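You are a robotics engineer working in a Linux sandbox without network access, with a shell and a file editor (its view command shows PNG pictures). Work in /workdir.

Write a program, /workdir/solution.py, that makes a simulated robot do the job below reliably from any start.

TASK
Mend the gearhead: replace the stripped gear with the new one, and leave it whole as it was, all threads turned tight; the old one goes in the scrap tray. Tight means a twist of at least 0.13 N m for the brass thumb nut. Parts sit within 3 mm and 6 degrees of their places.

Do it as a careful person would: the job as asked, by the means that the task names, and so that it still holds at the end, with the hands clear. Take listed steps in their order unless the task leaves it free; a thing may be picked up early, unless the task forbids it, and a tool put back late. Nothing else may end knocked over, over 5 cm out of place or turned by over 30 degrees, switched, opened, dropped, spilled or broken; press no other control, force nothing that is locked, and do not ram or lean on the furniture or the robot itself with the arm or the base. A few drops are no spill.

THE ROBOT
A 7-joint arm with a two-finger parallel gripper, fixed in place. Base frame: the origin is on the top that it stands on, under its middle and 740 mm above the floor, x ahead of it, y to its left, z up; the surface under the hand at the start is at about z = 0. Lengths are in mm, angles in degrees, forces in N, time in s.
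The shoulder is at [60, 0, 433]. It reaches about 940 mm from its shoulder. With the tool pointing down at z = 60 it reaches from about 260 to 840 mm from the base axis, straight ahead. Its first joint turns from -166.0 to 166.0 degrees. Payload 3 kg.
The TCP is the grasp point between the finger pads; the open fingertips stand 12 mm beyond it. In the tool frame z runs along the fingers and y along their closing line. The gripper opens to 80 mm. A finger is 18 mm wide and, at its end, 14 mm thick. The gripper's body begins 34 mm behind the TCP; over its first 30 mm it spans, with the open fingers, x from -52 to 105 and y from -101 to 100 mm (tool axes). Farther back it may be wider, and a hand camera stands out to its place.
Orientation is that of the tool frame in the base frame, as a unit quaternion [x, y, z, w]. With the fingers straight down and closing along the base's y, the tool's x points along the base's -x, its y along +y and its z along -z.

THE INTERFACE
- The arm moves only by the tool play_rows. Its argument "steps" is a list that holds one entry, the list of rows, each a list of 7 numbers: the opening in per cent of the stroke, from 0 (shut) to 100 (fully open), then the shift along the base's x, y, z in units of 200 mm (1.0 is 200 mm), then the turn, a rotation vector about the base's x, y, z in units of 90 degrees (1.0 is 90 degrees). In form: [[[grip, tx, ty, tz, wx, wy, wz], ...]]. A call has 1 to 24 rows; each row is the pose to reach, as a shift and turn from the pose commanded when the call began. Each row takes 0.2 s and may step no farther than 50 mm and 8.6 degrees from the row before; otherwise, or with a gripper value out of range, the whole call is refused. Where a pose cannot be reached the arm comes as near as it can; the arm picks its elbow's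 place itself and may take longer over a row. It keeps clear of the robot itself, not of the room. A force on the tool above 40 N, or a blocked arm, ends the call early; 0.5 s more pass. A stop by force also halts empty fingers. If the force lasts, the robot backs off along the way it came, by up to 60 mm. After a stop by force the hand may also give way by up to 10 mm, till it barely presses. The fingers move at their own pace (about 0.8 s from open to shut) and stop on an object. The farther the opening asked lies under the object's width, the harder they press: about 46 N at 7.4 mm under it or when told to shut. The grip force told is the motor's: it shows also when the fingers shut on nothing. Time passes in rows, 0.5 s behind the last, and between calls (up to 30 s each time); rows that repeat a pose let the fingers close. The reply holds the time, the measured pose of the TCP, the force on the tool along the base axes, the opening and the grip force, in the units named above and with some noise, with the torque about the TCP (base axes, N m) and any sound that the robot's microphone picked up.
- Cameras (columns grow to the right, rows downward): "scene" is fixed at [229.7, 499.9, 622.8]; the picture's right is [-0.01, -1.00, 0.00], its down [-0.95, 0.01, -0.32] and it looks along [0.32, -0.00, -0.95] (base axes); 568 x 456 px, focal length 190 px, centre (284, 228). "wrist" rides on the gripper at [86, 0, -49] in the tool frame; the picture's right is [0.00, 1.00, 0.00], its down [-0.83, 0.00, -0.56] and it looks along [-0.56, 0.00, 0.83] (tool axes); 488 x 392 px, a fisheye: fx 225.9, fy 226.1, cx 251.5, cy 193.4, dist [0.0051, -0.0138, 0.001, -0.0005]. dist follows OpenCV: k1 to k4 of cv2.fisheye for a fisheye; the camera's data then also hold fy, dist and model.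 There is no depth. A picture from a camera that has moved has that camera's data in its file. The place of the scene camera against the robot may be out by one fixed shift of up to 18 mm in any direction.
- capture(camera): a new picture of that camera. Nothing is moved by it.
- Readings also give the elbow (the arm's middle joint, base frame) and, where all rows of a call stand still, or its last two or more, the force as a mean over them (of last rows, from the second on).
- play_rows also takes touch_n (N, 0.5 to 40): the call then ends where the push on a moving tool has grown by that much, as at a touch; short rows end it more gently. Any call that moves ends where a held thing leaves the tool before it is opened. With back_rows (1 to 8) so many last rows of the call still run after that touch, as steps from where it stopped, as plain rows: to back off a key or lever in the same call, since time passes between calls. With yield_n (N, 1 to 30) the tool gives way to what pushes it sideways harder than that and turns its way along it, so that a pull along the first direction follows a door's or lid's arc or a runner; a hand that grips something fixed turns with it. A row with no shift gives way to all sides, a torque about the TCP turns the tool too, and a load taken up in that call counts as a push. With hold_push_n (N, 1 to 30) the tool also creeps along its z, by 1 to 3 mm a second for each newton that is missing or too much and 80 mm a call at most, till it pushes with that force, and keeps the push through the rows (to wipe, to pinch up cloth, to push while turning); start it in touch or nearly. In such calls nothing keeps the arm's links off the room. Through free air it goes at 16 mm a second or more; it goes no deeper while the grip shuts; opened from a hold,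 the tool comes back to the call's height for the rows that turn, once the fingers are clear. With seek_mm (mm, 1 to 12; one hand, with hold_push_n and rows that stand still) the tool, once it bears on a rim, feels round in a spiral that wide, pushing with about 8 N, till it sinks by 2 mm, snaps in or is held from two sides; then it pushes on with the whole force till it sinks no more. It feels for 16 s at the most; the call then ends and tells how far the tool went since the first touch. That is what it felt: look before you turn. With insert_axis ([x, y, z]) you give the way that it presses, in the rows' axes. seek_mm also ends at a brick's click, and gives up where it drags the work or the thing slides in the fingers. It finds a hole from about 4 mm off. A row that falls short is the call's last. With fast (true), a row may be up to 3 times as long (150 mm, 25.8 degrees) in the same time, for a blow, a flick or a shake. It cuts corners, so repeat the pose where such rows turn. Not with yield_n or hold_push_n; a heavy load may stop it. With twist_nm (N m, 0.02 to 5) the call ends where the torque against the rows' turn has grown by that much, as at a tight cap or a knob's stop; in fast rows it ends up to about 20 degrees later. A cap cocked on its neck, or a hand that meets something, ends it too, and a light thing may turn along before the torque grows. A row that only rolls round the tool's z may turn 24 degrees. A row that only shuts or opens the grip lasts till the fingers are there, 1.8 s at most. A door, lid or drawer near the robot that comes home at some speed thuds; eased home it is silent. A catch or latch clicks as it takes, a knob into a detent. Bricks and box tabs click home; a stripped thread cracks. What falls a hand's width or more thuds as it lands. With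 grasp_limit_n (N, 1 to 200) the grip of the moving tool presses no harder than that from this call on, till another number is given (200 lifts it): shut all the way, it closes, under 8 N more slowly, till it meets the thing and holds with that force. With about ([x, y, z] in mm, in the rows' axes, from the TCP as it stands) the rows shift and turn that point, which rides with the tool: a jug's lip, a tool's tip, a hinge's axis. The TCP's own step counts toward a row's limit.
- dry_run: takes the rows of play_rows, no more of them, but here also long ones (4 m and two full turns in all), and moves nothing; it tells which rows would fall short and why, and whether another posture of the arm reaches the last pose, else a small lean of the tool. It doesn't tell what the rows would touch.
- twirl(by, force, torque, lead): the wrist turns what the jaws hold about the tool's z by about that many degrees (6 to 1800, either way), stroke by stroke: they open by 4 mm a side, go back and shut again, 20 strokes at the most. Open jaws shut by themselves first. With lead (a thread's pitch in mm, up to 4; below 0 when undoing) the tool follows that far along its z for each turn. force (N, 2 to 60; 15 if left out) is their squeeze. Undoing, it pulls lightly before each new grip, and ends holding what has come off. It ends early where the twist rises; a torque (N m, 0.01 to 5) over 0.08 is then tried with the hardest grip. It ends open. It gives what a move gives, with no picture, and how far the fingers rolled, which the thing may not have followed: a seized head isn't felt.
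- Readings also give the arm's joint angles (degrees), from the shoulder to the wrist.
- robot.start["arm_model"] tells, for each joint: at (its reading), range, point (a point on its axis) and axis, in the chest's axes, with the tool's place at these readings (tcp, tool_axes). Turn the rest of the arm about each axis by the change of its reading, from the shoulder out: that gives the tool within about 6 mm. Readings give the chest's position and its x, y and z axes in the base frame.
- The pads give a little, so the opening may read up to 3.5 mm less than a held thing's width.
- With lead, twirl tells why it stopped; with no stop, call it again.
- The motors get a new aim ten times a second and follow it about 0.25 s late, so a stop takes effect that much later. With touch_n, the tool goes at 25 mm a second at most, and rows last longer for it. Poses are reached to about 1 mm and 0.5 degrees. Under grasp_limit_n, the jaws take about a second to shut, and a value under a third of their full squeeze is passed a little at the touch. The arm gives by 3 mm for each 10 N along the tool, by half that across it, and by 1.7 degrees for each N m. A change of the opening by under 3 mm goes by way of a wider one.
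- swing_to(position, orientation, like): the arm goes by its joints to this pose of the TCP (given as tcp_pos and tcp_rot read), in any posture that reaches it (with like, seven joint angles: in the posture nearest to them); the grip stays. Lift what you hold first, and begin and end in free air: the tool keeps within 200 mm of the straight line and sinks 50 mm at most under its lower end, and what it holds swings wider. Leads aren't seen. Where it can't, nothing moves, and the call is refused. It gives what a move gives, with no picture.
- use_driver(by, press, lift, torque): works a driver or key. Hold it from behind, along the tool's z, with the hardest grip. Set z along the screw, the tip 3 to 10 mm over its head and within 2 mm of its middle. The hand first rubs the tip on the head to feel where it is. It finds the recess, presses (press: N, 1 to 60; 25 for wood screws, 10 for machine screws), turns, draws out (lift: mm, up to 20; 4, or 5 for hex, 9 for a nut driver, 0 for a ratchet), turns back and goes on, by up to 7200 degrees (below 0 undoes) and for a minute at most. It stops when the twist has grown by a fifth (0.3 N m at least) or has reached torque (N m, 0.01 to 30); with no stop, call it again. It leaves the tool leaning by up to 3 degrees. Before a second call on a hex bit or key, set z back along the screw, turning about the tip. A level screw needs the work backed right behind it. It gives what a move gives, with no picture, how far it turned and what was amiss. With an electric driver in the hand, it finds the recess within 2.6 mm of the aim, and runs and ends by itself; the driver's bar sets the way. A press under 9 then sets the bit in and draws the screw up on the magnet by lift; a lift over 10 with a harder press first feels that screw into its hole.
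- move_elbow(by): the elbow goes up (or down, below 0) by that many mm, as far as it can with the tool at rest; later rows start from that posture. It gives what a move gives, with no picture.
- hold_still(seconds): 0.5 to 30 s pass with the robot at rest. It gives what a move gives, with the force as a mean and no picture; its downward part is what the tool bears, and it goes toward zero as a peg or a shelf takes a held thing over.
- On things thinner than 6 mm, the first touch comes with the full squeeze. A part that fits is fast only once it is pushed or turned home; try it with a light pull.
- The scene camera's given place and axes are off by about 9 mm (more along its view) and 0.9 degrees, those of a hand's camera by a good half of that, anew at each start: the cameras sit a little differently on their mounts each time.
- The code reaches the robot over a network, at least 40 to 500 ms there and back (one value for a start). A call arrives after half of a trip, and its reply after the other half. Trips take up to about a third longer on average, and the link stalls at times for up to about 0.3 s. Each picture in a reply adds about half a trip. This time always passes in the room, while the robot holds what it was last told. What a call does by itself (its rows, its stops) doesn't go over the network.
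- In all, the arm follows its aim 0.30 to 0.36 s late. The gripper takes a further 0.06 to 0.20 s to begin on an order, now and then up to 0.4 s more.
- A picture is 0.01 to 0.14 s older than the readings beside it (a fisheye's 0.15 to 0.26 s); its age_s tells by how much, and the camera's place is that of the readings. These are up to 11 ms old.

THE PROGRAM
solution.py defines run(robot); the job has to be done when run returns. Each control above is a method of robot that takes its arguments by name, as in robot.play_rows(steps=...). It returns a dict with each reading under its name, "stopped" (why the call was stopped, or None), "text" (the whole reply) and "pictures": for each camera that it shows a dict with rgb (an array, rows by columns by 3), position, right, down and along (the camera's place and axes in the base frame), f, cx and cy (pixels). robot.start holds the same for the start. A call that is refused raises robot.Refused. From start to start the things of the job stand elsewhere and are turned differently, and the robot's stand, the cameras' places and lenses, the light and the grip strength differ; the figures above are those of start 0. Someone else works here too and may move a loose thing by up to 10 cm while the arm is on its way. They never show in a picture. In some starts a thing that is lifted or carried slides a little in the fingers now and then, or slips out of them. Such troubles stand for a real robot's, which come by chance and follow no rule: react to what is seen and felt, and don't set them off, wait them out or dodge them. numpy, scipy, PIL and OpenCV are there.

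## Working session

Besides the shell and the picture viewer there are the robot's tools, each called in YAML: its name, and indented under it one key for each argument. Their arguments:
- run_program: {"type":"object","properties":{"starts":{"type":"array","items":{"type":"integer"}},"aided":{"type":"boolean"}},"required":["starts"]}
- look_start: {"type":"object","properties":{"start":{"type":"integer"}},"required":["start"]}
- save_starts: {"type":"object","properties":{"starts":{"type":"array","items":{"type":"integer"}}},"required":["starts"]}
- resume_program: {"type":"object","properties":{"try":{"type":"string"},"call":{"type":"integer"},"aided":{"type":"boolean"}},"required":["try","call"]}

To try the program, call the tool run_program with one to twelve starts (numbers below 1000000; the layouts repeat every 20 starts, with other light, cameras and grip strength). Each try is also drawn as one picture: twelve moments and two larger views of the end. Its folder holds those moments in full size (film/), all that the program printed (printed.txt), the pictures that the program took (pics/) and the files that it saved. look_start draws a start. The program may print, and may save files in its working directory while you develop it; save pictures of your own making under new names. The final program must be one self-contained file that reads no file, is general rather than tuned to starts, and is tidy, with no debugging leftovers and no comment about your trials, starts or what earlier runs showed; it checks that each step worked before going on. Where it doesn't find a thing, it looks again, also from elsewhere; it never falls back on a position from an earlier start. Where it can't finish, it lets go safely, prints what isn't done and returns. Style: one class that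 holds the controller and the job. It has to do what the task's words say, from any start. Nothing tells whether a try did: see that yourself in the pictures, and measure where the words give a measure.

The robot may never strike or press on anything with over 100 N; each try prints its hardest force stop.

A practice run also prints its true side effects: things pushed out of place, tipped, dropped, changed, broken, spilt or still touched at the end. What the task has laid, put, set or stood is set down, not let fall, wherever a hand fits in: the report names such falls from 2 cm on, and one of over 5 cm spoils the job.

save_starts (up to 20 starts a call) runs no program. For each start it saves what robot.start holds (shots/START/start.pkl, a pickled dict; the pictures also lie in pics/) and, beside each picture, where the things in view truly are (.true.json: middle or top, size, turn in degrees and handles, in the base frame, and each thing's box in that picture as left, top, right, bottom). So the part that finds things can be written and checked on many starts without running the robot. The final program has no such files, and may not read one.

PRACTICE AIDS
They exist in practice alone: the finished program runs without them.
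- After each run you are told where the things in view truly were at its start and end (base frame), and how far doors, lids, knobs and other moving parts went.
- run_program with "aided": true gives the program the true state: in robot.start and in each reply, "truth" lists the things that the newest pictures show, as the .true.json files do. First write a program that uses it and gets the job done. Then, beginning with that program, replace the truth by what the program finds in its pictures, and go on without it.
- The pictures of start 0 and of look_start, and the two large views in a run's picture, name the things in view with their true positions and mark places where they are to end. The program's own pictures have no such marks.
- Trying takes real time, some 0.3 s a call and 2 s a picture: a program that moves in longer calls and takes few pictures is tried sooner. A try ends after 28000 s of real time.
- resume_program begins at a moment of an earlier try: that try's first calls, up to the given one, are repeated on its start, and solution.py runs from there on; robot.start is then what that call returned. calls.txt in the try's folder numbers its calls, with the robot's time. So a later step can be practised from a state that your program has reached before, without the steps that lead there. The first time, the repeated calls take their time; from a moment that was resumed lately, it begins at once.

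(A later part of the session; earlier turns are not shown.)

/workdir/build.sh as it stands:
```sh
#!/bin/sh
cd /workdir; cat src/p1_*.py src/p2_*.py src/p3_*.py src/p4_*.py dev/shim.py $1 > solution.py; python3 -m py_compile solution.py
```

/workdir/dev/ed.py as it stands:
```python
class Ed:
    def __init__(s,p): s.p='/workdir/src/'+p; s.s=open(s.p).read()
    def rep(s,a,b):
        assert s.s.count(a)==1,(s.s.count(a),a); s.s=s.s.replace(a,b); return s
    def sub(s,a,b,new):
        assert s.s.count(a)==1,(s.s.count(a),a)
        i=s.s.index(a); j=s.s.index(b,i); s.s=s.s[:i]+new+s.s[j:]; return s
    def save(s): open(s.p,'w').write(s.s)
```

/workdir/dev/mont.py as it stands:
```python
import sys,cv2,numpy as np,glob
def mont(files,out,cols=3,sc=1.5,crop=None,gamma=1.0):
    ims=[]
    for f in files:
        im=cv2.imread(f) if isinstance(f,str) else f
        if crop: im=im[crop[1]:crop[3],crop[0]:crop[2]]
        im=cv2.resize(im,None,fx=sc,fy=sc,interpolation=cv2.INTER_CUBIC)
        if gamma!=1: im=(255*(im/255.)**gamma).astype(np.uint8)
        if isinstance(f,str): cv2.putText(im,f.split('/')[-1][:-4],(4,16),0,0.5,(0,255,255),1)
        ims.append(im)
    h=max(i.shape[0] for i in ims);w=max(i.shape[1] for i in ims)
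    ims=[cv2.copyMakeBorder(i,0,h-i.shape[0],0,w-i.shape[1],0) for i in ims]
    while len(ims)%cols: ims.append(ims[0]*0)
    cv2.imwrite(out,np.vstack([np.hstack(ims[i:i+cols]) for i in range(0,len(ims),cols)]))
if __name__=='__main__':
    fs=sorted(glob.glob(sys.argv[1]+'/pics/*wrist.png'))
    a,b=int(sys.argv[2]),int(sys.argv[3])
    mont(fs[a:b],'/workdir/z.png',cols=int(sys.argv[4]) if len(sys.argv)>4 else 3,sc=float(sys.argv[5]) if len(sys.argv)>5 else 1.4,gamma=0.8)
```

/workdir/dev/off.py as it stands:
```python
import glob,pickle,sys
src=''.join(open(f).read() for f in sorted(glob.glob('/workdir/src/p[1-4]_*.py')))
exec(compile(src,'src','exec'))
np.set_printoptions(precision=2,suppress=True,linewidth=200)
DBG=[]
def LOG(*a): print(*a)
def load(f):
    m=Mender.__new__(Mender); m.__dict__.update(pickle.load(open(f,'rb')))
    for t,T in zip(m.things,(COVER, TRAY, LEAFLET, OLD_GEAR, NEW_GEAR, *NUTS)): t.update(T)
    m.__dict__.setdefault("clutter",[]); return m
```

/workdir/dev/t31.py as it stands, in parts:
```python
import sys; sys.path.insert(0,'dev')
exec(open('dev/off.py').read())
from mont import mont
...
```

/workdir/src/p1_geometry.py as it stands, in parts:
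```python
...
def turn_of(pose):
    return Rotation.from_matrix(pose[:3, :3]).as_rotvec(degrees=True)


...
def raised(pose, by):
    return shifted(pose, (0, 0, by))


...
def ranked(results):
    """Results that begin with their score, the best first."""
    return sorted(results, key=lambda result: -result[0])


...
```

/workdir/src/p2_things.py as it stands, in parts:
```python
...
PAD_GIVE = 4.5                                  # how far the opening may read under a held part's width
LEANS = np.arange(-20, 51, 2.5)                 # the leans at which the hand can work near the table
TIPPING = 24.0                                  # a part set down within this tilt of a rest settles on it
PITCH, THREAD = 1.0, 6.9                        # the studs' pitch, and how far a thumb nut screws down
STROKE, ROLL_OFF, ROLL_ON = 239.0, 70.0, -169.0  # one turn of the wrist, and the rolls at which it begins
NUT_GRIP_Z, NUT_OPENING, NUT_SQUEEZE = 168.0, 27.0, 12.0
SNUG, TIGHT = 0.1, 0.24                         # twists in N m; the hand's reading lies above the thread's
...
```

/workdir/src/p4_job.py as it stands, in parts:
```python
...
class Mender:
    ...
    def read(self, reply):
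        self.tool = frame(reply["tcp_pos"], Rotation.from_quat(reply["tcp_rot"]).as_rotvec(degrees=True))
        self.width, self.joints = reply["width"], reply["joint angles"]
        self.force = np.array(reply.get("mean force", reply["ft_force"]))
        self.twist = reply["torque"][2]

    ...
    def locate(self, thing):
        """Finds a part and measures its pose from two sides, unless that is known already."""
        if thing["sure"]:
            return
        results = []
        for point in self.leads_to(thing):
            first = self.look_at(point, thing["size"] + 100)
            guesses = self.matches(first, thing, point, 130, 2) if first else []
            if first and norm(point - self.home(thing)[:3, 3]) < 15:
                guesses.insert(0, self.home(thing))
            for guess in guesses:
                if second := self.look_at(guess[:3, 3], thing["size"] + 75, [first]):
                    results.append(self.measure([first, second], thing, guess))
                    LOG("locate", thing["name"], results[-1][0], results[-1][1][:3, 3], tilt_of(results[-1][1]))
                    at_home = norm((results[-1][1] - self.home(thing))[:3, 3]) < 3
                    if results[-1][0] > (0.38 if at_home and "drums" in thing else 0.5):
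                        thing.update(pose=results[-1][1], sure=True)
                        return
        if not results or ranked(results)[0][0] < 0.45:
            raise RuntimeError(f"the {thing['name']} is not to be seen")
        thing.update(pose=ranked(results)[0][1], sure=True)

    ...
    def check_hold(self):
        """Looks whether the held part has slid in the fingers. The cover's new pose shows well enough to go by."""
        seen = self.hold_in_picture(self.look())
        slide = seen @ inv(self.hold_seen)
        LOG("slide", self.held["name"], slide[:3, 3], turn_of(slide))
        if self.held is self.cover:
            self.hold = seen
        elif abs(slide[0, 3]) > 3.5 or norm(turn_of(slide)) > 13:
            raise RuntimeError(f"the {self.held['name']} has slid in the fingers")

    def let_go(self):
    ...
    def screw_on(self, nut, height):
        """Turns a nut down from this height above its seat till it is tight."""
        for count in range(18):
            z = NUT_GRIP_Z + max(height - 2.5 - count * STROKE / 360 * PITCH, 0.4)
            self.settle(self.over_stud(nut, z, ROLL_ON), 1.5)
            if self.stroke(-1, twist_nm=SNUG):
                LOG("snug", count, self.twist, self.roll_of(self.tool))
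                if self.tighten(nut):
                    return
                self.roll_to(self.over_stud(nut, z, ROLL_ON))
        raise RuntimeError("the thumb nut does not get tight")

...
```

run_program:
  starts: [256,257,258,259,260,261,262,263,266,270,273,279]

```text
start 256: the program ran to its end; ended at 721 s after 310 calls; force stops 0; side effects: none; picture: runs/042_start256/film.png
truly, at the start (base frame, mm): steel output gear middle [493.0, 320.0, 134.0], turned 0.0 degrees; new gear middle [610.0, 245.0, 17.0], turned 3.0 degrees; gearhead cover middle [470.0, 320.0, 130.0], turned 0.0 degrees; brass thumb nut middle [414.0, 347.0, 153.0], turned 0.0 degrees; brass thumb nut middle [526.0, 293.0, 153.0], turned 0.0 degrees; scrap tray top [220.0, 360.0, 4.0], turned 0.0 degrees; gearhead case middle [470.0, 320.0, 83.0], turned 0.0 degrees; mounting block middle [330.0, 140.0, 10.0], turned 13.0 degrees
truly, at the end (base frame, mm): steel output gear middle [493.0, 321.0, 134.0], turned 0.0 degrees; gearhead cover middle [470.0, 321.0, 130.0], turned 0.0 degrees; brass thumb nut middle [414.0, 347.0, 153.0], turned 137.0 degrees; brass thumb nut middle [526.0, 294.0, 153.0], turned 100.0 degrees; stripped gear middle [219.0, 361.0, 21.0], turned -60.0 degrees; scrap tray top [220.0, 360.0, 4.0], turned 0.0 degrees; gearhead case middle [470.0, 321.0, 83.0], turned 0.0 degrees; leaflet middle [532.0, 543.0, 133.0], turned 1.0 degrees; mounting block middle [330.0, 140.0, 10.0], turned 13.0 degrees; dirty worm wheel middle [790.0, 220.0, 14.0], turned 13.0 degrees; scrap tray middle [220.0, 360.0, 20.0], turned 0.0 degrees
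Trying to take off the second thumb nut: the thumb nut has left the fingers.
Trying to tighten the first thumb nut: the thumb nut has left the fingers.
A thumb nut is tight at 0.28 N m.
A thumb nut is tight at 0.25 N m.
The gearhead is mended.
sim 720 s, real 1278 s, cpu 28

start 257: the program ran to its end; ended at 781 s after 348 calls; force stops 0; side effects: none; picture: runs/042_start257/film.png
truly, at the start (base frame, mm): steel output gear middle [320.0, 407.0, 134.0], turned -90.0 degrees; new gear middle [535.0, 142.0, 17.0], turned -22.0 degrees; gearhead cover middle [320.0, 430.0, 130.0], turned -90.0 degrees; brass thumb nut middle [347.0, 486.0, 153.0], turned -90.0 degrees; brass thumb nut middle [293.0, 374.0, 153.0], turned -90.0 degrees; scrap tray top [360.0, 680.0, 4.0], turned -90.0 degrees; mounting block middle [140.0, 570.0, 10.0], turned -77.0 degrees; gearhead case middle [320.0, 430.0, 83.0], turned -90.0 degrees
truly, at the end (base frame, mm): steel output gear middle [321.0, 406.0, 134.0], turned -90.0 degrees; gearhead cover middle [321.0, 429.0, 130.0], turned -90.0 degrees; brass thumb nut middle [347.0, 486.0, 153.0], turned 95.0 degrees; brass thumb nut middle [293.0, 374.0, 153.0], turned 60.0 degrees; stripped gear middle [360.0, 681.0, 21.0], turned -30.0 degrees; scrap tray top [360.0, 680.0, 4.0], turned -90.0 degrees; gearhead case middle [320.0, 430.0, 83.0], turned -90.0 degrees; leaflet middle [579.0, 420.0, 133.0], turned -92.0 degrees; dirty worm wheel middle [220.0, 110.0, 14.0], turned -77.0 degrees; mounting block middle [140.0, 570.0, 10.0], turned -77.0 degrees
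Trying to tighten the first thumb nut: the thumb nut does not go home.
A thumb nut is tight at 0.26 N m.
A thumb nut is tight at 0.24 N m.
The gearhead is mended.
sim 781 s, real 1442 s, cpu 25

start 258: the program ran to its end; ended at 1341 s after 780 calls; force stops 0; side effects: none; picture: runs/042_start258/film.png
truly, at the start (base frame, mm): steel output gear middle [456.0, -320.0, 134.0], turned 180.0 degrees; new gear middle [249.0, -213.0, 17.0], turned -8.0 degrees; gearhead cover middle [480.0, -320.0, 130.0], turned 180.0 degrees; brass thumb nut middle [536.0, -347.0, 153.0], turned 180.0 degrees; brass thumb nut middle [424.0, -293.0, 153.0], turned 180.0 degrees; scrap tray top [730.0, -360.0, 4.0], turned 180.0 degrees; dirty worm wheel middle [160.0, -220.0, 14.0], turned -167.0 degrees; gearhead case middle [480.0, -320.0, 83.0], turned 180.0 degrees; leaflet middle [425.0, -571.0, 133.0], turned -176.0 degrees
truly, at the end (base frame, mm): steel output gear middle [457.0, -320.0, 134.0], turned 180.0 degrees; new gear middle [494.0, -321.0, 115.0], turned -38.0 degrees; gearhead cover middle [413.0, -164.0, 22.0], turned 173.0 degrees; brass thumb nut middle [631.0, -230.0, 12.0], turned 169.0 degrees; brass thumb nut middle [315.0, -292.0, 12.0], turned -68.0 degrees; stripped gear middle [709.0, -359.0, 21.0], turned -165.0 degrees; scrap tray top [730.0, -360.0, 4.0], turned 180.0 degrees; gearhead case middle [480.0, -320.0, 83.0], turned 180.0 degrees; mounting block middle [620.0, -140.0, 10.0], turned -167.0 degrees; leaflet middle [425.0, -571.0, 133.0], turned -176.0 degrees; scrap tray middle [730.0, -360.0, 20.0], turned 180.0 degrees
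Trying to put the cover back: the cover has left the fingers.
Trying to put the cover back: the cover has left the fingers.
Trying to put the cover back: the cover is not where it was.
Trying to put the cover back: the fingers did not close on the cover.
Trying to put the cover back: the fingers did not close on the cover.
Trying to put the cover back: the fingers did not close on the cover.
Trying to put the cover back: the fingers did not close on the cover.
Trying to put the cover back: the cover is not where it was.
Trying to put the cover back: the cover is not where it was.
Trying to put the cover back: the cover lies where the hand cannot take it.
Not done: put the cover back; tighten the first thumb nut; tighten the second thumb nut
sim 1341 s, real 2027 s, cpu 243

start 259: the program ran to its end; ended at 654 s after 269 calls; force stops 0; side effects: none; picture: runs/042_start259/film.png
truly, at the start (base frame, mm): steel output gear middle [270.0, 457.0, 134.0], turned -90.0 degrees; new gear middle [312.0, 143.0, 17.0], turned 43.0 degrees; gearhead cover middle [270.0, 480.0, 130.0], turned -90.0 degrees; brass thumb nut middle [297.0, 536.0, 153.0], turned -90.0 degrees; brass thumb nut middle [243.0, 424.0, 153.0], turned -90.0 degrees; scrap tray top [310.0, 730.0, 4.0], turned -90.0 degrees; leaflet middle [487.0, 459.0, 133.0], turned -91.0 degrees; gearhead case middle [270.0, 480.0, 83.0], turned -90.0 degrees; dirty worm wheel middle [170.0, 160.0, 14.0], turned -77.0 degrees
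truly, at the end (base frame, mm): steel output gear middle [270.0, 456.0, 134.0], turned -90.0 degrees; gearhead cover middle [270.0, 480.0, 130.0], turned -91.0 degrees; brass thumb nut middle [297.0, 536.0, 153.0], turned -31.0 degrees; brass thumb nut middle [243.0, 424.0, 153.0], turned 26.0 degrees; stripped gear middle [313.0, 709.0, 21.0], turned -75.0 degrees; scrap tray top [310.0, 730.0, 4.0], turned -90.0 degrees; gearhead case middle [270.0, 480.0, 83.0], turned -90.0 degrees; leaflet middle [487.0, 459.0, 133.0], turned -91.0 degrees; dirty worm wheel middle [170.0, 160.0, 14.0], turned -77.0 degrees; mounting block middle [90.0, 620.0, 10.0], turned -77.0 degrees
A thumb nut is tight at 0.30 N m.
A thumb nut is tight at 0.30 N m.
The gearhead is mended.
sim 654 s, real 1192 s, cpu 24

start 260: the program ran to its end; ended at 689 s after 273 calls; force stops 0; side effects: none; picture: runs/042_start260/film.png
truly, at the start (base frame, mm): steel output gear middle [270.0, 457.0, 134.0], turned -90.0 degrees; new gear middle [509.0, 240.0, 17.0], turned -29.0 degrees; gearhead cover middle [270.0, 480.0, 130.0], turned -90.0 degrees; brass thumb nut middle [297.0, 536.0, 153.0], turned -90.0 degrees; brass thumb nut middle [243.0, 424.0, 153.0], turned -90.0 degrees; scrap tray top [310.0, 730.0, 4.0], turned -90.0 degrees
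truly, at the end (base frame, mm): steel output gear middle [270.0, 457.0, 134.0], turned -90.0 degrees; gearhead cover middle [271.0, 480.0, 130.0], turned -90.0 degrees; brass thumb nut middle [297.0, 536.0, 153.0], turned -63.0 degrees; brass thumb nut middle [243.0, 424.0, 153.0], turned 9.0 degrees; stripped gear middle [310.0, 709.0, 21.0], turned -135.0 degrees; scrap tray top [310.0, 730.0, 4.0], turned -90.0 degrees; gearhead case middle [270.0, 480.0, 83.0], turned -90.0 degrees; leaflet middle [483.0, 536.0, 133.0], turned -90.0 degrees; dirty worm wheel middle [170.0, 160.0, 14.0], turned -77.0 degrees; mounting block middle [90.0, 620.0, 10.0], turned -77.0 degrees
A thumb nut is tight at 0.28 N m.
A thumb nut is tight at 0.28 N m.
The gearhead is mended.
sim 689 s, real 1244 s, cpu 23

start 261: the program ran to its end; ended at 767 s after 295 calls; force stops 1, the hardest at 40 N; side effects: none; picture: runs/042_start261/film.png
truly, at the start (base frame, mm): steel output gear middle [270.0, 407.0, 134.0], turned -90.0 degrees; new gear middle [378.0, 393.0, 17.0], turned 160.0 degrees; gearhead cover middle [270.0, 430.0, 130.0], turned -90.0 degrees; brass thumb nut middle [297.0, 486.0, 153.0], turned -90.0 degrees; brass thumb nut middle [243.0, 374.0, 153.0], turned -90.0 degrees; scrap tray top [310.0, 680.0, 4.0], turned -90.0 degrees; gearhead case middle [270.0, 430.0, 83.0], turned -90.0 degrees
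truly, at the end (base frame, mm): steel output gear middle [270.0, 406.0, 134.0], turned -90.0 degrees; gearhead cover middle [269.0, 429.0, 130.0], turned -90.0 degrees; brass thumb nut middle [297.0, 486.0, 153.0], turned -80.0 degrees; brass thumb nut middle [243.0, 374.0, 153.0], turned 62.0 degrees; stripped gear middle [310.0, 677.0, 21.0], turned -150.0 degrees; scrap tray top [310.0, 680.0, 4.0], turned -90.0 degrees; gearhead case middle [270.0, 430.0, 83.0], turned -90.0 degrees; leaflet middle [527.0, 412.0, 133.0], turned -90.0 degrees; dirty worm wheel middle [170.0, 110.0, 14.0], turned -77.0 degrees; mounting block middle [90.0, 570.0, 10.0], turned -77.0 degrees
A thumb nut is tight at 0.30 N m.
A thumb nut is tight at 0.25 N m.
The gearhead is mended.
sim 767 s, real 1384 s, cpu 28

start 262: the program ran to its end; ended at 655 s after 286 calls; force stops 0; side effects: none; picture: runs/042_start262/film.png
truly, at the start (base frame, mm): steel output gear middle [356.0, -270.0, 134.0], turned 180.0 degrees; new gear middle [320.0, -124.0, 17.0], turned 149.0 degrees; gearhead cover middle [380.0, -270.0, 130.0], turned 180.0 degrees; brass thumb nut middle [436.0, -297.0, 153.0], turned 180.0 degrees; brass thumb nut middle [324.0, -243.0, 153.0], turned 180.0 degrees; scrap tray top [630.0, -310.0, 4.0], turned 180.0 degrees; gearhead case middle [380.0, -270.0, 83.0], turned 180.0 degrees; leaflet middle [499.0, -506.0, 133.0], turned -174.0 degrees; scrap tray middle [630.0, -310.0, 20.0], turned 180.0 degrees; mounting block middle [520.0, -90.0, 10.0], turned -167.0 degrees
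truly, at the end (base frame, mm): steel output gear middle [357.0, -270.0, 134.0], turned -180.0 degrees; gearhead cover middle [380.0, -270.0, 130.0], turned -180.0 degrees; brass thumb nut middle [436.0, -297.0, 153.0], turned -129.0 degrees; brass thumb nut middle [324.0, -243.0, 153.0], turned 29.0 degrees; stripped gear middle [631.0, -308.0, 21.0], turned 120.0 degrees; scrap tray top [630.0, -310.0, 4.0], turned 180.0 degrees; gearhead case middle [380.0, -270.0, 83.0], turned 180.0 degrees; dirty worm wheel middle [60.0, -170.0, 14.0], turned -167.0 degrees; leaflet middle [499.0, -506.0, 133.0], turned -174.0 degrees; mounting block middle [520.0, -90.0, 10.0], turned -167.0 degrees
A thumb nut is tight at 0.26 N m.
A thumb nut is tight at 0.24 N m.
The gearhead is mended.
sim 655 s, real 1221 s, cpu 24

start 263: the program ran to its end; ended at 625 s after 275 calls; force stops 0; side effects: none; picture: runs/042_start263/film.png
truly, at the start (base frame, mm): steel output gear middle [493.0, 220.0, 134.0], turned 0.0 degrees; new gear middle [689.0, 122.0, 17.0], turned 161.0 degrees; gearhead cover middle [470.0, 220.0, 130.0], turned 0.0 degrees; brass thumb nut middle [414.0, 247.0, 153.0], turned 0.0 degrees; brass thumb nut middle [526.0, 193.0, 153.0], turned 0.0 degrees; scrap tray top [220.0, 260.0, 4.0], turned 0.0 degrees; scrap tray middle [220.0, 260.0, 20.0], turned 0.0 degrees; gearhead case middle [470.0, 220.0, 83.0], turned 0.0 degrees
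truly, at the end (base frame, mm): steel output gear middle [494.0, 221.0, 134.0], turned 0.0 degrees; gearhead cover middle [470.0, 220.0, 130.0], turned 0.0 degrees; brass thumb nut middle [414.0, 247.0, 153.0], turned 123.0 degrees; brass thumb nut middle [526.0, 193.0, 153.0], turned 98.0 degrees; stripped gear middle [218.0, 265.0, 21.0], turned 30.0 degrees; scrap tray top [220.0, 260.0, 4.0], turned 0.0 degrees; gearhead case middle [470.0, 220.0, 83.0], turned 0.0 degrees; leaflet middle [535.0, 469.0, 133.0], turned 2.0 degrees; mounting block middle [330.0, 40.0, 10.0], turned 13.0 degrees; dirty worm wheel middle [790.0, 120.0, 14.0], turned 13.0 degrees
A thumb nut is tight at 0.30 N m.
A thumb nut is tight at 0.33 N m.
The gearhead is mended.
sim 625 s, real 1218 s, cpu 25

start 266: the program ran to its end; ended at 790 s after 344 calls; force stops 0; side effects: none; picture: runs/042_start266/film.png
truly, at the start (base frame, mm): steel output gear middle [320.0, 457.0, 134.0], turned -90.0 degrees; new gear middle [399.0, 318.0, 18.0], turned -73.0 degrees; gearhead cover middle [320.0, 480.0, 130.0], turned -90.0 degrees; brass thumb nut middle [347.0, 536.0, 153.0], turned -90.0 degrees; brass thumb nut middle [293.0, 424.0, 153.0], turned -90.0 degrees; scrap tray top [360.0, 730.0, 4.0], turned -90.0 degrees; leaflet middle [576.0, 426.0, 133.0], turned -88.0 degrees; dirty worm wheel middle [220.0, 160.0, 14.0], turned -77.0 degrees
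truly, at the end (base frame, mm): steel output gear middle [320.0, 457.0, 134.0], turned -90.0 degrees; gearhead cover middle [321.0, 480.0, 130.0], turned -90.0 degrees; brass thumb nut middle [347.0, 536.0, 153.0], turned -91.0 degrees; brass thumb nut middle [293.0, 424.0, 153.0], turned 172.0 degrees; stripped gear middle [364.0, 712.0, 21.0], turned 14.0 degrees; scrap tray top [360.0, 730.0, 4.0], turned -90.0 degrees; gearhead case middle [320.0, 480.0, 83.0], turned -90.0 degrees; leaflet middle [576.0, 426.0, 133.0], turned -88.0 degrees; dirty worm wheel middle [220.0, 160.0, 14.0], turned -77.0 degrees; mounting block middle [140.0, 620.0, 10.0], turned -77.0 degrees
Trying to tighten the first thumb nut: the thumb nut is not where it was.
A thumb nut is tight at 0.29 N m.
A thumb nut is tight at 0.26 N m.
The gearhead is mended.
sim 790 s, real 1401 s, cpu 29

start 270: the program ran to its end; ended at 924 s after 412 calls; force stops 0; side effects: none; picture: runs/042_start270/film.png
truly, at the start (base frame, mm): steel output gear middle [270.0, 407.0, 134.0], turned -90.0 degrees; new gear middle [263.0, 153.0, 17.0], turned -99.0 degrees; gearhead cover middle [270.0, 430.0, 130.0], turned -90.0 degrees; brass thumb nut middle [297.0, 486.0, 153.0], turned -90.0 degrees; brass thumb nut middle [243.0, 374.0, 153.0], turned -90.0 degrees; scrap tray top [310.0, 680.0, 4.0], turned -90.0 degrees; gearhead case middle [270.0, 430.0, 83.0], turned -90.0 degrees; mounting block middle [90.0, 570.0, 10.0], turned -77.0 degrees; dirty worm wheel middle [170.0, 110.0, 14.0], turned -77.0 degrees
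truly, at the end (base frame, mm): steel output gear middle [269.0, 406.0, 134.0], turned -90.0 degrees; gearhead cover middle [269.0, 429.0, 130.0], turned -90.0 degrees; brass thumb nut middle [297.0, 486.0, 153.0], turned -8.0 degrees; brass thumb nut middle [243.0, 374.0, 153.0], turned 172.0 degrees; stripped gear middle [309.0, 677.0, 21.0], turned -150.0 degrees; scrap tray top [310.0, 680.0, 4.0], turned -90.0 degrees; gearhead case middle [270.0, 430.0, 83.0], turned -90.0 degrees; leaflet middle [525.0, 367.0, 133.0], turned -91.0 degrees; dirty worm wheel middle [170.0, 110.0, 14.0], turned -77.0 degrees; mounting block middle [90.0, 570.0, 10.0], turned -77.0 degrees
Trying to take off the second thumb nut: the thumb nut has left the fingers.
Trying to fit the new gear: the new gear has left the fingers.
Trying to tighten the first thumb nut: the thumb nut has left the fingers.
A thumb nut is tight at 0.29 N m.
Trying to tighten the second thumb nut: the thumb nut has left the fingers.
A thumb nut is tight at 0.24 N m.
The gearhead is mended.
sim 924 s, real 1581 s, cpu 43

start 273: the program ran to its end; ended at 764 s after 345 calls; force stops 0; side effects: none; picture: runs/042_start273/film.png
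truly, at the start (base frame, mm): steel output gear middle [478.0, 26.0, 134.0], turned -135.0 degrees; new gear middle [267.0, -51.0, 17.0], turned 20.0 degrees; gearhead cover middle [495.0, 43.0, 130.0], turned -135.0 degrees; brass thumb nut middle [554.0, 63.0, 153.0], turned -135.0 degrees; brass thumb nut middle [436.0, 22.0, 153.0], turned -135.0 degrees; scrap tray top [700.0, 191.0, 4.0], turned -135.0 degrees; gearhead case middle [495.0, 43.0, 83.0], turned -135.0 degrees; mounting block middle [467.0, 269.0, 10.0], turned -122.0 degrees; scrap tray middle [700.0, 191.0, 20.0], turned -135.0 degrees
truly, at the end (base frame, mm): steel output gear middle [478.0, 25.0, 134.0], turned -135.0 degrees; gearhead cover middle [495.0, 42.0, 130.0], turned -135.0 degrees; brass thumb nut middle [554.0, 62.0, 153.0], turned 81.0 degrees; brass thumb nut middle [401.0, 51.0, 12.0], turned 111.0 degrees; stripped gear middle [701.0, 189.0, 21.0], turned -75.0 degrees; scrap tray top [700.0, 191.0, 4.0], turned -135.0 degrees; gearhead case middle [495.0, 42.0, 83.0], turned -135.0 degrees; mounting block middle [467.0, 269.0, 10.0], turned -122.0 degrees; dirty worm wheel middle [198.0, -113.0, 14.0], turned -122.0 degrees
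A thumb nut is tight at 0.30 N m.
Trying to tighten the second thumb nut: the thumb nut has left the fingers.
Trying to tighten the second thumb nut: the thumb nut is not where it was.
Trying to tighten the second thumb nut: the thumb nut has left the fingers.
Trying to tighten the second thumb nut: the thumb nut lies where the hand cannot take it.
Trying to tighten the second thumb nut: the thumb nut lies where the hand cannot take it.
Trying to tighten the second thumb nut: the thumb nut lies where the hand cannot take it.
Trying to tighten the second thumb nut: the thumb nut lies where the hand cannot take it.
Trying to tighten the second thumb nut: the thumb nut lies where the hand cannot take it.
Trying to tighten the second thumb nut: the thumb nut lies where the hand cannot take it.
Trying to tighten the second thumb nut: the thumb nut lies where the hand cannot take it.
Not done: tighten the second thumb nut
sim 764 s, real 1294 s, cpu 77

start 279: the program ran to its end; ended at 693 s after 331 calls; force stops 0; side effects: none; picture: runs/042_start279/film.png
truly, at the start (base frame, mm): steel output gear middle [270.0, 457.0, 134.0], turned -90.0 degrees; new gear middle [312.0, 143.0, 17.0], turned 43.0 degrees; gearhead cover middle [270.0, 480.0, 130.0], turned -90.0 degrees; brass thumb nut middle [297.0, 536.0, 153.0], turned -90.0 degrees; brass thumb nut middle [243.0, 424.0, 153.0], turned -90.0 degrees; scrap tray top [310.0, 730.0, 4.0], turned -90.0 degrees; gearhead case middle [270.0, 480.0, 83.0], turned -90.0 degrees; mounting block middle [90.0, 620.0, 10.0], turned -77.0 degrees
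truly, at the end (base frame, mm): steel output gear middle [269.0, 456.0, 134.0], turned -90.0 degrees; gearhead cover middle [270.0, 479.0, 130.0], turned -91.0 degrees; brass thumb nut middle [243.0, 424.0, 153.0], turned 17.0 degrees; brass thumb nut middle [297.0, 536.0, 153.0], turned 15.0 degrees; stripped gear middle [309.0, 705.0, 21.0], turned -75.0 degrees; scrap tray top [310.0, 730.0, 4.0], turned -90.0 degrees; gearhead case middle [270.0, 480.0, 83.0], turned -90.0 degrees; leaflet middle [487.0, 459.0, 133.0], turned -91.0 degrees; dirty worm wheel middle [170.0, 160.0, 14.0], turned -77.0 degrees; mounting block middle [90.0, 620.0, 10.0], turned -77.0 degrees
Trying to take off the second thumb nut: the thumb nut has left the fingers.
Trying to take off the cover: the cover has left the fingers.
A thumb nut is tight at 0.32 N m.
Trying to tighten the second thumb nut: the thumb nut is not where it was.
A thumb nut is tight at 0.30 N m.
The gearhead is mended.
sim 693 s, real 1276 s, cpu 30
```

```bash
cd /workdir; sed -n '/STEP put the cover back/,$p' runs/042_start258/log.txt | grep -v "results\|at home\|STEP" | awk '!/locate/ || $6>0.45' | cut -c1-130 | head -34; echo; grep -n -i "force on\|blocked\|above 40" runs/042_start261/trace.txt | cut -c1-300; echo; grep -B9 -A3 "does not go home" runs/042_start257/log.txt | cut -c1-110; echo; sed -n '/STEP tighten the second/,$p' runs/042_start273/log.txt | grep -v "results\|at home\|STEP" | cut -c1-130 | head -22
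```

```text
[141 340s p31] locate cover 0.946 [ 451.59 -142.12    0.02] 0.306
[143 344s p32] sighting cover 0.871 [ 451.38 -141.56    0.02] [-0.21  0.56 -0.  ]
[149 355s p33] TROUBLE the cover has left the fingers
[163 380s p39] locate cover 0.907 [ 454.03 -142.43    0.15] 0.407
[165 383s p40] sighting cover 0.885 [ 453.93 -142.5     0.15] [-0.09 -0.07  0.  ]
[171 395s p41] TROUBLE the cover has left the fingers
[197 435s p53] locate cover 0.509 [ 733.59 -352.71   -5.82] 5.035
[199 439s p54] sighting cover 0.279 [ 734.17 -352.55   -5.76] [0.58 0.16 0.05]
[199 439s p54] TROUBLE the cover is not where it was
[298 587s p103] locate cover 0.459 [ 726.13 -338.62    4.89] 4.019
[333 646s p120] sighting cover 0.429 [ 725.62 -338.76    4.88] [-0.51 -0.14 -0.01]
[338 655s p120] TROUBLE the fingers did not close on the cover
[431 790s p166] locate cover 0.470 [ 726.59 -343.58    4.05] 1.028
[439 804s p170] locate cover 0.500 [ 726.62 -343.25    3.53] 0.998
[441 809s p171] sighting cover 0.553 [ 726.59 -342.53    3.55] [-0.03  0.72  0.01]
[446 818s p171] TROUBLE the fingers did not close on the cover
[472 856s p183] locate cover 0.564 [ 733.72 -343.09    4.24] 0.805
[474 858s p184] sighting cover 0.379 [ 733.56 -342.64    4.25] [-0.16  0.46  0.01]
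[479 867s p184] TROUBLE the fingers did not close on the cover
[484 875s p186] locate cover 0.526 [ 734.09 -344.16    3.82] 0.653
[486 880s p187] sighting cover 0.358 [ 733.31 -342.81    3.8 ] [-0.78  1.34 -0.02]
[491 889s p187] TROUBLE the fingers did not close on the cover
[539 956s p210] locate cover 0.473 [ 475.08 -320.35  108.13] 4.576
[551 972s p216] locate cover 0.483 [ 477.24 -324.86  113.06] 1.461
[553 974s p217] locate cover 0.456 [ 476.98 -324.13  113.13] 2.656
[579 1016s p230] locate cover 0.482 [ 485.29 -323.98  100.41] 4.476
[613 1073s p247] locate cover 0.488 [ 476.   -319.18   99.66] 3.463
[631 1100s p256] sighting cover 0.256 [ 476.02 -318.76   99.68] [0.02 0.42 0.02]
[631 1100s p256] TROUBLE the cover is not where it was
[766 1317s p322] locate cover 0.458 [ 481.   -320.51  104.31] 4.494
[770 1323s p324] locate cover 0.451 [ 480.23 -326.16  113.84] 5.884
[774 1331s p326] sighting cover 0.252 [ 479.97 -321.02  104.26] [-1.04 -0.51 -0.04]
[774 1331s p326] TROUBLE the cover is not where it was
[779 1338s p328] locate cover 0.618 [ 480.09 -312.91   91.97] 17.966

40:39 play_ 11 {'touch_n': 2.5} t 128.9 [179.3, 579.7, 23.1] yaw 164.8 [0.  0.1] F [-0.7, -0.6, -0.1] Tz 0.0 w 19.0 43.3 j [85, 52, -6, 109, 13, 20, 85] stopped in row 10: the force on the tool changed by as much as was asked; the commanded po 
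41:   newkeys {'stopped in row 10': "the force on the tool changed by as much as was asked; the commanded pose now lies on the row's line, as far along as the tool got"}
68:66 play_ 11 {'touch_n': 2.5} t 228.0 [-15.1, 534.3, 23.0] yaw -149.6 [-0.2 -0.3] F [-0.6, -0.2, 0.6] Tz -0.01 w 18.2 43.6 j [98, 47, 0, 120, -2, 13, 69] stopped in row 10: the force on the tool changed by as much as was asked; the commanded po 
85:83 play_ 11 {'touch_n': 2.5} t 265.1 [77.9, 380.5, 49.6] yaw -30.3 [-0.3  0.1] F [0.0, 1.1, -2.9] Tz 0.01 w 31.6 43.8 j [85, 35, -4, 149, -28, -4, -40] stopped in row 10: the force on the tool changed by as much as was asked; the commanded po 
105:103 play_ 11 {'touch_n': 2.5} t 311.8 [309.4, 677.3, 38.9] yaw -149.9 [-0.3  0.1] F [0.9, 0.3, 1.4] Tz -0.02 w 16.6 26.0 j [70, 66, -1, 73, 1, 41, 39] stopped in row 10: the force on the tool changed by as much as was asked; the commanded po 
133:131 play_ 11 {'touch_n': 2.5} t 375.9 [-62.2, 420.7, 38.5] yaw -75.3 [-26.5  -7.3] F [-0.1, 0.3, 0.9] Tz 0.01 w 17.2 26.4 j [98, 43, 7, 122, -8, 43, 6] stopped in row 10: the force on the tool changed by as much as was asked; the commanded po 
152:150 play_ 22 {'touch_n': 3} t 410.8 [270.0, 443.7, 166.9] yaw -90.3 [-0.  -0.3] F [0.4, -0.8, 0.4] Tz -0.03 w 16.8 26.5 j [56, 20, 8, 139, -8, 21, -19] stopped in row 6: the force on the tool changed by as much as was asked; the commanded pos 
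153:   newkeys {'stopped in row 6': "the force on the tool changed by as much as was asked; the commanded pose now lies on the row's line, as far along as the tool got"}
156:152 play_ 2 {'touch_n': 3} t 422.4 [269.9, 443.9, 132.9] yaw -90.2 [ 0.2 -0.3] F [0.8, -0.8, 0.5] Tz 0.02 w 16.5 25.5 j [56, 26, 7, 137, -11, 17, -17] stopped in row 2: the force on the tool changed by as much as was asked; the commanded pos 
157:   newkeys {'stopped in row 2': "the force on the tool changed by as much as was asked; the commanded pose now lies on the row's line, as far along as the tool got"}
184:179 play_ 23 {'touch_n': 3} t 471.7 [268.8, 405.4, 192.1] yaw -0.5 [ 1.  -0.2] F [0.1, -0.1, -3.0] Tz 0.0 w 31.5 43.9 j [28, 15, 32, 146, -20, 22, -102] stopped in row 5: the force on the tool changed by as much as was asked; the commanded pos 
185:   newkeys {'stopped in row 5': "the force on the tool changed by as much as was asked; the commanded pose now lies on the row's line, as far along as the tool got"}
187:181 play_ 2 {'touch_n': 3} t 494.2 [268.4, 405.2, 154.0] yaw 0.7 [ 0.5 -0.2] F [0.2, 3.5, -2.6] Tz -0.07 w 31.6 43.4 j [32, 22, 26, 144, -30, 18, -96] stopped in row 2: the force on the tool changed by as much as was asked; the commanded pos 
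213:207 play_ 7 {'touch_n': 3} t 542.3 [296.7, 485.2, 169.4] yaw 52.9 [-0.6  0.1] F [0.1, 0.3, -2.1] Tz 0.0 w 18.7 43.9 j [49, 26, 14, 128, -13, 28, -160] stopped in row 7: the force on the tool changed by as much as was asked; the commanded pos 
214:   newkeys {'stopped in row 7': "the force on the tool changed by as much as was asked; the commanded pose now lies on the row's line, as far along as the tool got"}
265:257 play_ 7 {'touch_n': 3} t 665.9 [242.5, 372.7, 168.9] yaw 53.0 [0.3 0.2] F [1.2, 0.5, -3.0] Tz 0.02 w 18.6 44.1 j [46, 13, 16, 153, -12, 15, -161] stopped in row 7: the force on the tool changed by as much as was asked; the commanded pos 
276:268 play_ 22 {'twist_nm': 0.1} t 722.5 [243.1, 372.6, 166.0] yaw -67.6 [ 0.3 -0.4] F [-0.3, -1.5, -0.2] Tz 0.0 w 27.5 0.1 j [68, 13, -4, 153, 2, 14, -50] stopped in row 19: the force on the tool passed its limit at 40 N (the readings are from a 
277:   newkeys {'stopped in row 19': 'the force on the tool passed its limit at 40 N (the readings are from after the stop); the commanded pose is now the measured one', 'stops so far': '1, the hardest at 40 N'}

[241 523s p41] slide thumb nut [ 1.   -0.   11.63] [-0.    5.25 -0.  ]
[245 529s p41] seat 10.800 [ 2.1  0.4 -3.8]
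[246 534s p41] seek 10.701 [ 0.15  1.17 10.7 ]
[247 536s p41] seat 10.701 [ 2.5 -1.1 -1.3]
[248 541s p41] seek 10.605 [ 0.05  1.07 10.6 ]
[249 542s p41] seat 10.605 [ 1.3 -0.5 -1. ]
[250 548s p41] seek 10.607 [ 0.05  1.07 10.6 ]
[251 549s p41] seat 10.607 [ 2.1 -0.2 -0.3]
[252 554s p41] seek 10.614 [-0.05  0.97 10.6 ]
[252 554s p41] TROUBLE the thumb nut does not go home
[255 561s p42] park [229.96 579.19   0.  ] 0 96
[257 564s p42] set_down 11.826
[259 567s p42] STEP tighten the first thumb nut

[254 573s p50] locate thumb nut 0.825 [568.36 326.2    0.  ] 0.000
[256 576s p51] sighting thumb nut 0.878 [568.49 326.45   0.  ] [0.12 0.25 0.  ]
[263 589s p52] TROUBLE the thumb nut has left the fingers
[269 598s p54] locate thumb nut 0.198 [438.91  19.07 141.  ] 0.000
[271 600s p55] locate thumb nut 0.191 [439.16  18.7  141.  ] 0.000
[274 608s p56] locate thumb nut 0.312 [415.48  15.73  19.8 ] 90.000
[281 619s p59] locate thumb nut 0.768 [588.1  154.44  24.  ] 180.000
[281 619s p59] stand_up (np.float64(19.999999999999996), array([-0.86,  2.35,  0.  ])) 19.600 -2.500 6.009
[286 634s p60] sighting thumb nut 0.517 [569.85 146.44  24.  ] [-18.25  -8.     0.  ]
[286 634s p60] TROUBLE the thumb nut is not where it was
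[292 644s p62] locate thumb nut 0.595 [588.62 152.96   0.  ] 0.000
[295 650s p63] sighting thumb nut 0.472 [589.62 154.46   0.  ] [1.  1.5 0. ]
[303 664s p64] TROUBLE the thumb nut has left the fingers
[309 672s p66] locate thumb nut 0.193 [439.29  19.7  141.  ] 0.000
[314 684s p67] locate thumb nut 0.681 [398.72  51.46  25.33] 172.000
[314 684s p67] TROUBLE the thumb nut lies where the hand cannot take it
[319 696s p69] locate thumb nut 0.709 [401.72  49.96  24.  ] 180.000
[319 696s p69] TROUBLE the thumb nut lies where the hand cannot take it
[324 708s p71] locate thumb nut 0.686 [399.49  51.66   0.  ] 0.000
[324 708s p71] TROUBLE the thumb nut lies where the hand cannot take it
[329 718s p73] locate thumb nut 0.691 [401.74  50.14  24.  ] 180.000
[329 718s p73] TROUBLE the thumb nut lies where the hand cannot take it
```

View /workdir/runs/042_start258/film.png

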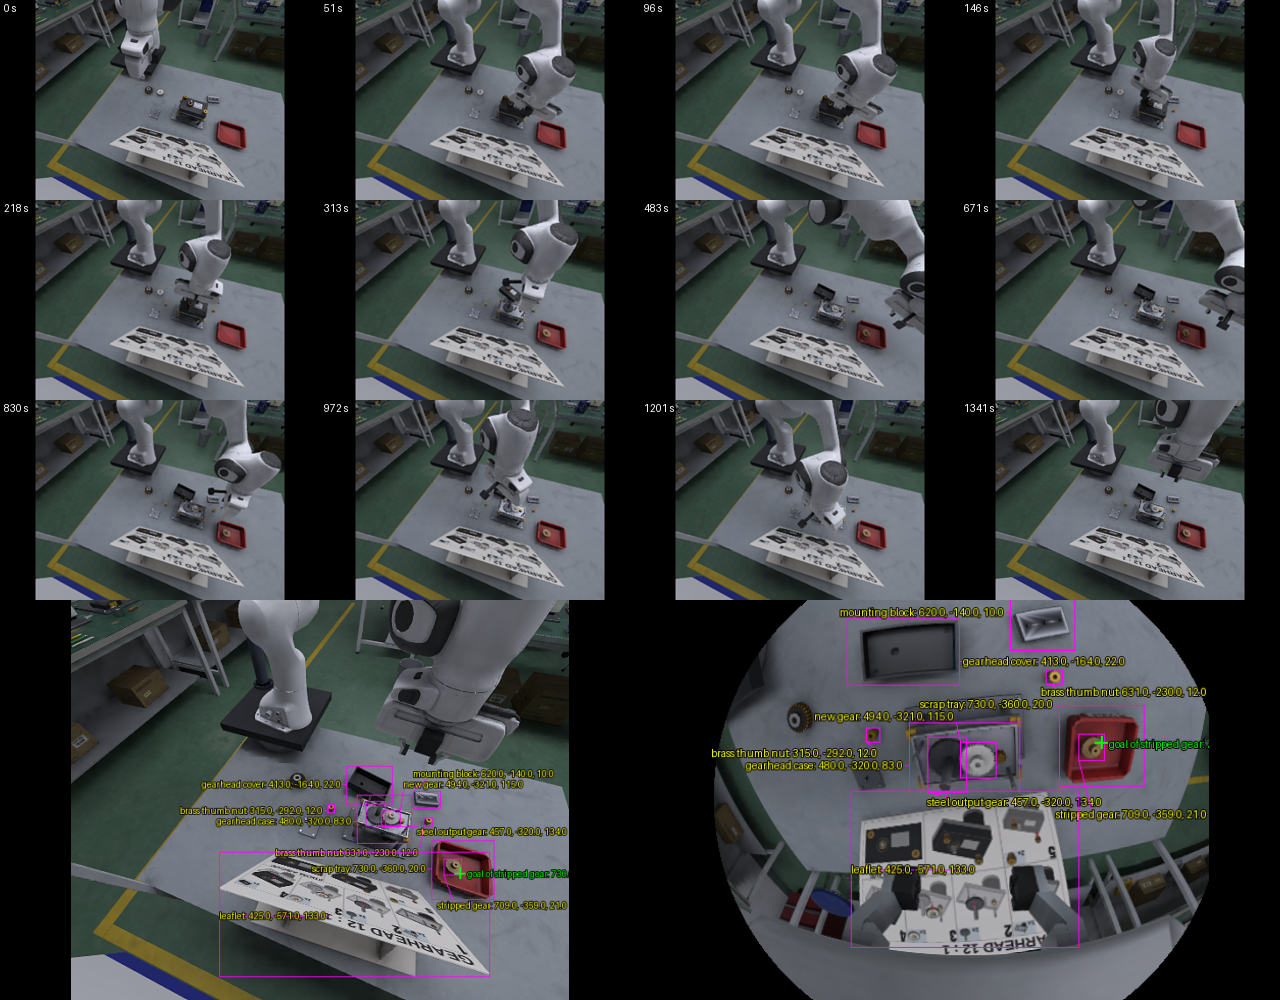

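```bash
cd /workdir && grep -h "locate cover" runs/03[5-9]*/log.txt runs/04*/log.txt | awk '{s=$6; b=int(s*20)/20; h[b]++} END{for(k in h) print k,h[k]}' | sort | xargs; grep -h "locate cover" runs/041_start255/log.txt runs/035_start7*/log.txt runs/037*/log.txt | awk '$6>0.5' | cut -c1-110 | head -8; awk '$1>=266 && $1<=269' runs/042_start261/trace.txt | cut -c1-150; awk '$1>=169 && $1<=172' runs/042_start258/trace.txt | cut -c1-230; ls runs/042_start258 runs/042_start273 | xargs; cat dev/mkres.py
```

```text
0.1 10 0.15 13 0.2 18 0.25 19 0.3 26 0.35 36 0.4 33 0.45 9 0.5 3 0.55 1 0.6 1 0.8 1 0.85 30 0.9 102 0.95 18
[89 255s p16] locate cover 0.836 [265.83 399.76 133.85] 47.781
[171 405s p36] locate cover 0.897 [105.52 416.68   0.23] 0.185
[197 470s p41] locate cover 0.900 [269.23 430.17 106.  ] 0.000
[186 450s p39] locate cover 0.956 [330.08 311.    -0.29] 0.145 TRUE [331.0, 311.0, 24.0] 0 -89.000
[213 499s p44] locate cover 0.933 [493.74  42.01 106.  ] 0.000 TRUE [495.0, 42.0, 130.0] 0 -135.000
266 play_ 22 {'twist_nm': 0.1} t 711.3 [242.8, 373.4, 167.9] yaw 53.2 [-0. -0.] F [-0.5, -0.1, 0.6] Tz -0.02 w 27.0 0.2 j [42, 13, 19, 152, -15, 16, -
267 play_ 22 {'twist_nm': 0.1} t 717.3 [243.3, 373.4, 167.3] yaw 53.2 [ 0.1 -0.1] F [-0.5, 0.6, 0.4] Tz -0.01 w 27.6 0.0 j [43, 13, 18, 152, -15, 16, 
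268 play_ 22 {'twist_nm': 0.1} t 722.5 [243.1, 372.6, 166.0] yaw -67.6 [ 0.3 -0.4] F [-0.3, -1.5, -0.2] Tz 0.0 w 27.5 0.1 j [68, 13, -4, 153, 2, 14, -
269 play_ 3  t 724.2 [243.1, 372.6, 166.0] yaw -67.6 [ 0.3 -0.4] F [-0.36, -1.83, 0.19] Tz -0.02 w 27.5 0.0 j [68, 13, -4, 153, 2, 14, -50]  
169 pic 41 []
170 play_ 10 {'touch_n': 15} t 390.9 [434.8, -130.1, 95.8] yaw -120.8 [-0.   0.5] F [-0.1, -1.2, -3.0] Tz -0.01 w 31.7 41.3 j [-27, 26, 3, 151, -22, 4, -61]  
171 play_ 18  t 395.4 [457.3, -321.2, 250.4] yaw -90.1 [0.1 0.1] F [-0.02, -0.65, 0.13] Tz 0.0 w 0.0 31.8 j [-51, 11, 11, 135, -4, 34, -126] stopped in row 18: the held thing left the tool; the commanded pose is now the measured o
172 play_ 3  t 397.1 [457.4, -321.1, 250.4] yaw -90.1 [0.1 0.1] F [-0.18, 0.15, -0.04] Tz 0.0 w 30.1 0.1 j [-51, 11, 11, 135, -4, 34, -126]  
runs/042_start258: calls.txt film film.png log.pkl log.txt pics printed.txt solution.py state_0.pkl state_111.pkl state_12.pkl state_137.pkl state_151.pkl state_173.pkl state_200.pkl state_339.pkl state_40.pkl state_447.pkl state_480.pkl state_492.pkl state_632.pkl state_68.pkl state_775.pkl state_84.pkl trace.txt runs/042_start273: calls.txt film film.png log.pkl log.txt pics printed.txt solution.py state_0.pkl state_119.pkl state_14.pkl state_169.pkl state_197.pkl state_250.pkl state_265.pkl state_287.pkl state_305.pkl state_315.pkl state_320.pkl state_325.pkl state_330.pkl state_335.pkl state_340.pkl state_44.pkl state_72.pkl state_91.pkl trace.txt
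# usage: mkres.py RUNDIR STATE_CALL FIRST_STEP_INDEX [n_steps] -> builds solution.py that resumes there
import sys,pickle,base64,zlib,subprocess
d,c,k=sys.argv[1],sys.argv[2],int(sys.argv[3]); n=int(sys.argv[4]) if len(sys.argv)>4 else 9
st=pickle.load(open(f'{d}/state_{c}.pkl','rb'))
keep={x:st[x] for x in ('mount','tint','head','fixed','table','taken','arm')}
keep['poses']=[(t['pose'],t['sure']) for t in st['things']]
b=base64.b64encode(zlib.compress(pickle.dumps(keep))).decode()
open('/tmp/res.py','w').write(f'''

import base64,zlib
_ST=pickle.loads(zlib.decompress(base64.b64decode({b!r})))
_run0=run
def run(robot):
    robot.start.setdefault('arm_model',_ST['arm']); _run0(robot)
def HOOK(m):
    for k in ('mount','tint','head','fixed','table','taken'): setattr(m,k,_ST[k])
    for t,(p,s) in zip(m.things,_ST['poses']): t.update(pose=p,sure=s)
    a=m.attempt; i=[-1]
    def attempt(*s):
        i[0]+=1
        return True if i[0]<{k} else a(*s) if i[0]<{k+n} else False
    m.attempt=attempt; m.run()
''')
subprocess.run(['./build.sh','/tmp/res.py'])
```

```bash
cd /workdir && cp -r src src_042 && python3 - <<'E'
import sys; sys.path.insert(0,'dev')
from ed import Ed
Ed('p2_things.py').rep("NUT_SQUEEZE = 168.0,","NUT_SQUEEZE = 169.0,").rep('''LEANS = np.arange(-20, 51, 2.5)                 # the leans at which the hand can work near the table
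''','''LEANS = np.arange(-20, 51, 2.5)                 # the leans at which the hand works with ease near the table
STEEP_LEANS = np.arange(-35, 71, 5.0)           # and those at which it can work at all
''').save()
e=Ed('p4_job.py')
e.rep("PITCH, 0.4)","PITCH, 0.8)")
e.rep('''            self.hold = seen
        elif abs(slide[0, 3]) > 3.5 or norm(turn_of(slide)) > 13:
''','''            self.hold = seen
        elif abs(slide[0, 3]) > 3.5 or slide[2, 3] > 6 or norm(turn_of(slide)) > 13:
            self.hold = raised(self.hold, max(slide[2, 3], 0))
''')
e.rep('''                    if results[-1][0] > (0.38 if at_home and "drums" in thing else 0.5):
''','''                    if results[-1][0] > (0.72 if thing is self.cover else 0.38 if at_home else 0.5):
''')
e.rep('''        if not results or ranked(results)[0][0] < 0.45:
''','''        if not results or ranked(results)[0][0] < (0.65 if thing is self.cover else 0.45):
''')
e.save()
E
ls -la runs/042_start258/log.pkl; ls runs/042_start258/pics | sed -n '1,4p;$p' | xargs; ls runs/042_start258/pics | wc -l; cat runs/042_start258/pics/$(ls runs/042_start258/pics | grep json | sed -n 50p) | tr -d ' \n' | cut -c1-500; grep -h "slide thumb\|slide new" runs/03[89]*/log.txt runs/04*/log.txt | sed 's/.*slide [a-z]* [a-z]* \[//; s/\].*//' | awk '{print int($3+100.5)-100}' | sort -n | uniq -c | xargs
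```

```text
-rw-r--r-- 1 agent agent 189055797 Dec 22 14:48 runs/042_start258/log.pkl
000_scene.json 000_scene.png 000_wrist.json 000_wrist.png 838_wrist.png
662
{"position":[703.3,-468.0,202.9],"right":[-0.9533,0.302,0.0016],"down":[0.2504,0.7873,0.5635],"along":[0.1689,0.5376,-0.8261],"f":225.9,"cx":251.5,"cy":193.4,"fy":226.1,"dist":[0.0051,-0.0138,0.001,-0.0005],"model":"fisheye","age_s":0.229}
13 -1 128 0 21 1 4 2 3 3 2 4 1 12
```

```bash
cd /workdir && cat > dev/t35.py <<'E'
import sys; sys.path.insert(0,'dev')
exec(open('dev/off.py').read())
from mont import mont
L=pickle.load(open('runs/042_start258/log.pkl','rb')); m=load('runs/042_start258/state_173.pkl')
keep=[]
for i,e in enumerate(L[42:],42):
    p=e['pic']; d=np.array([413,-164,30.])-p['position']; a=np.degrees(np.arccos(d@np.array(p['along'])/norm(d)))
    up=d@np.array(p['down'])/norm(d)
    if (norm(d)<330 and a<42 and up<0.15) or i<50: keep.append((i,e)); 
print([i for i,e in keep])
pickle.dump(dict(keep[:40]),open('dev/u258.pkl','wb'))
ims=[]
for i,e in keep[6:14]:
    im=e['pic']['rgb'][...,::-1].copy(); cv2.putText(im,str(i),(4,14),0,0.45,(0,255,255),1); ims.append(im)
mont(ims,'z.png',cols=4,sc=0.75,gamma=0.85)
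E
python3 dev/t35.py
```

```text
[42, 43, 44, 45, 46, 47, 48, 49, 95, 97, 158, 229, 231, 291, 292, 295, 297, 316]
```

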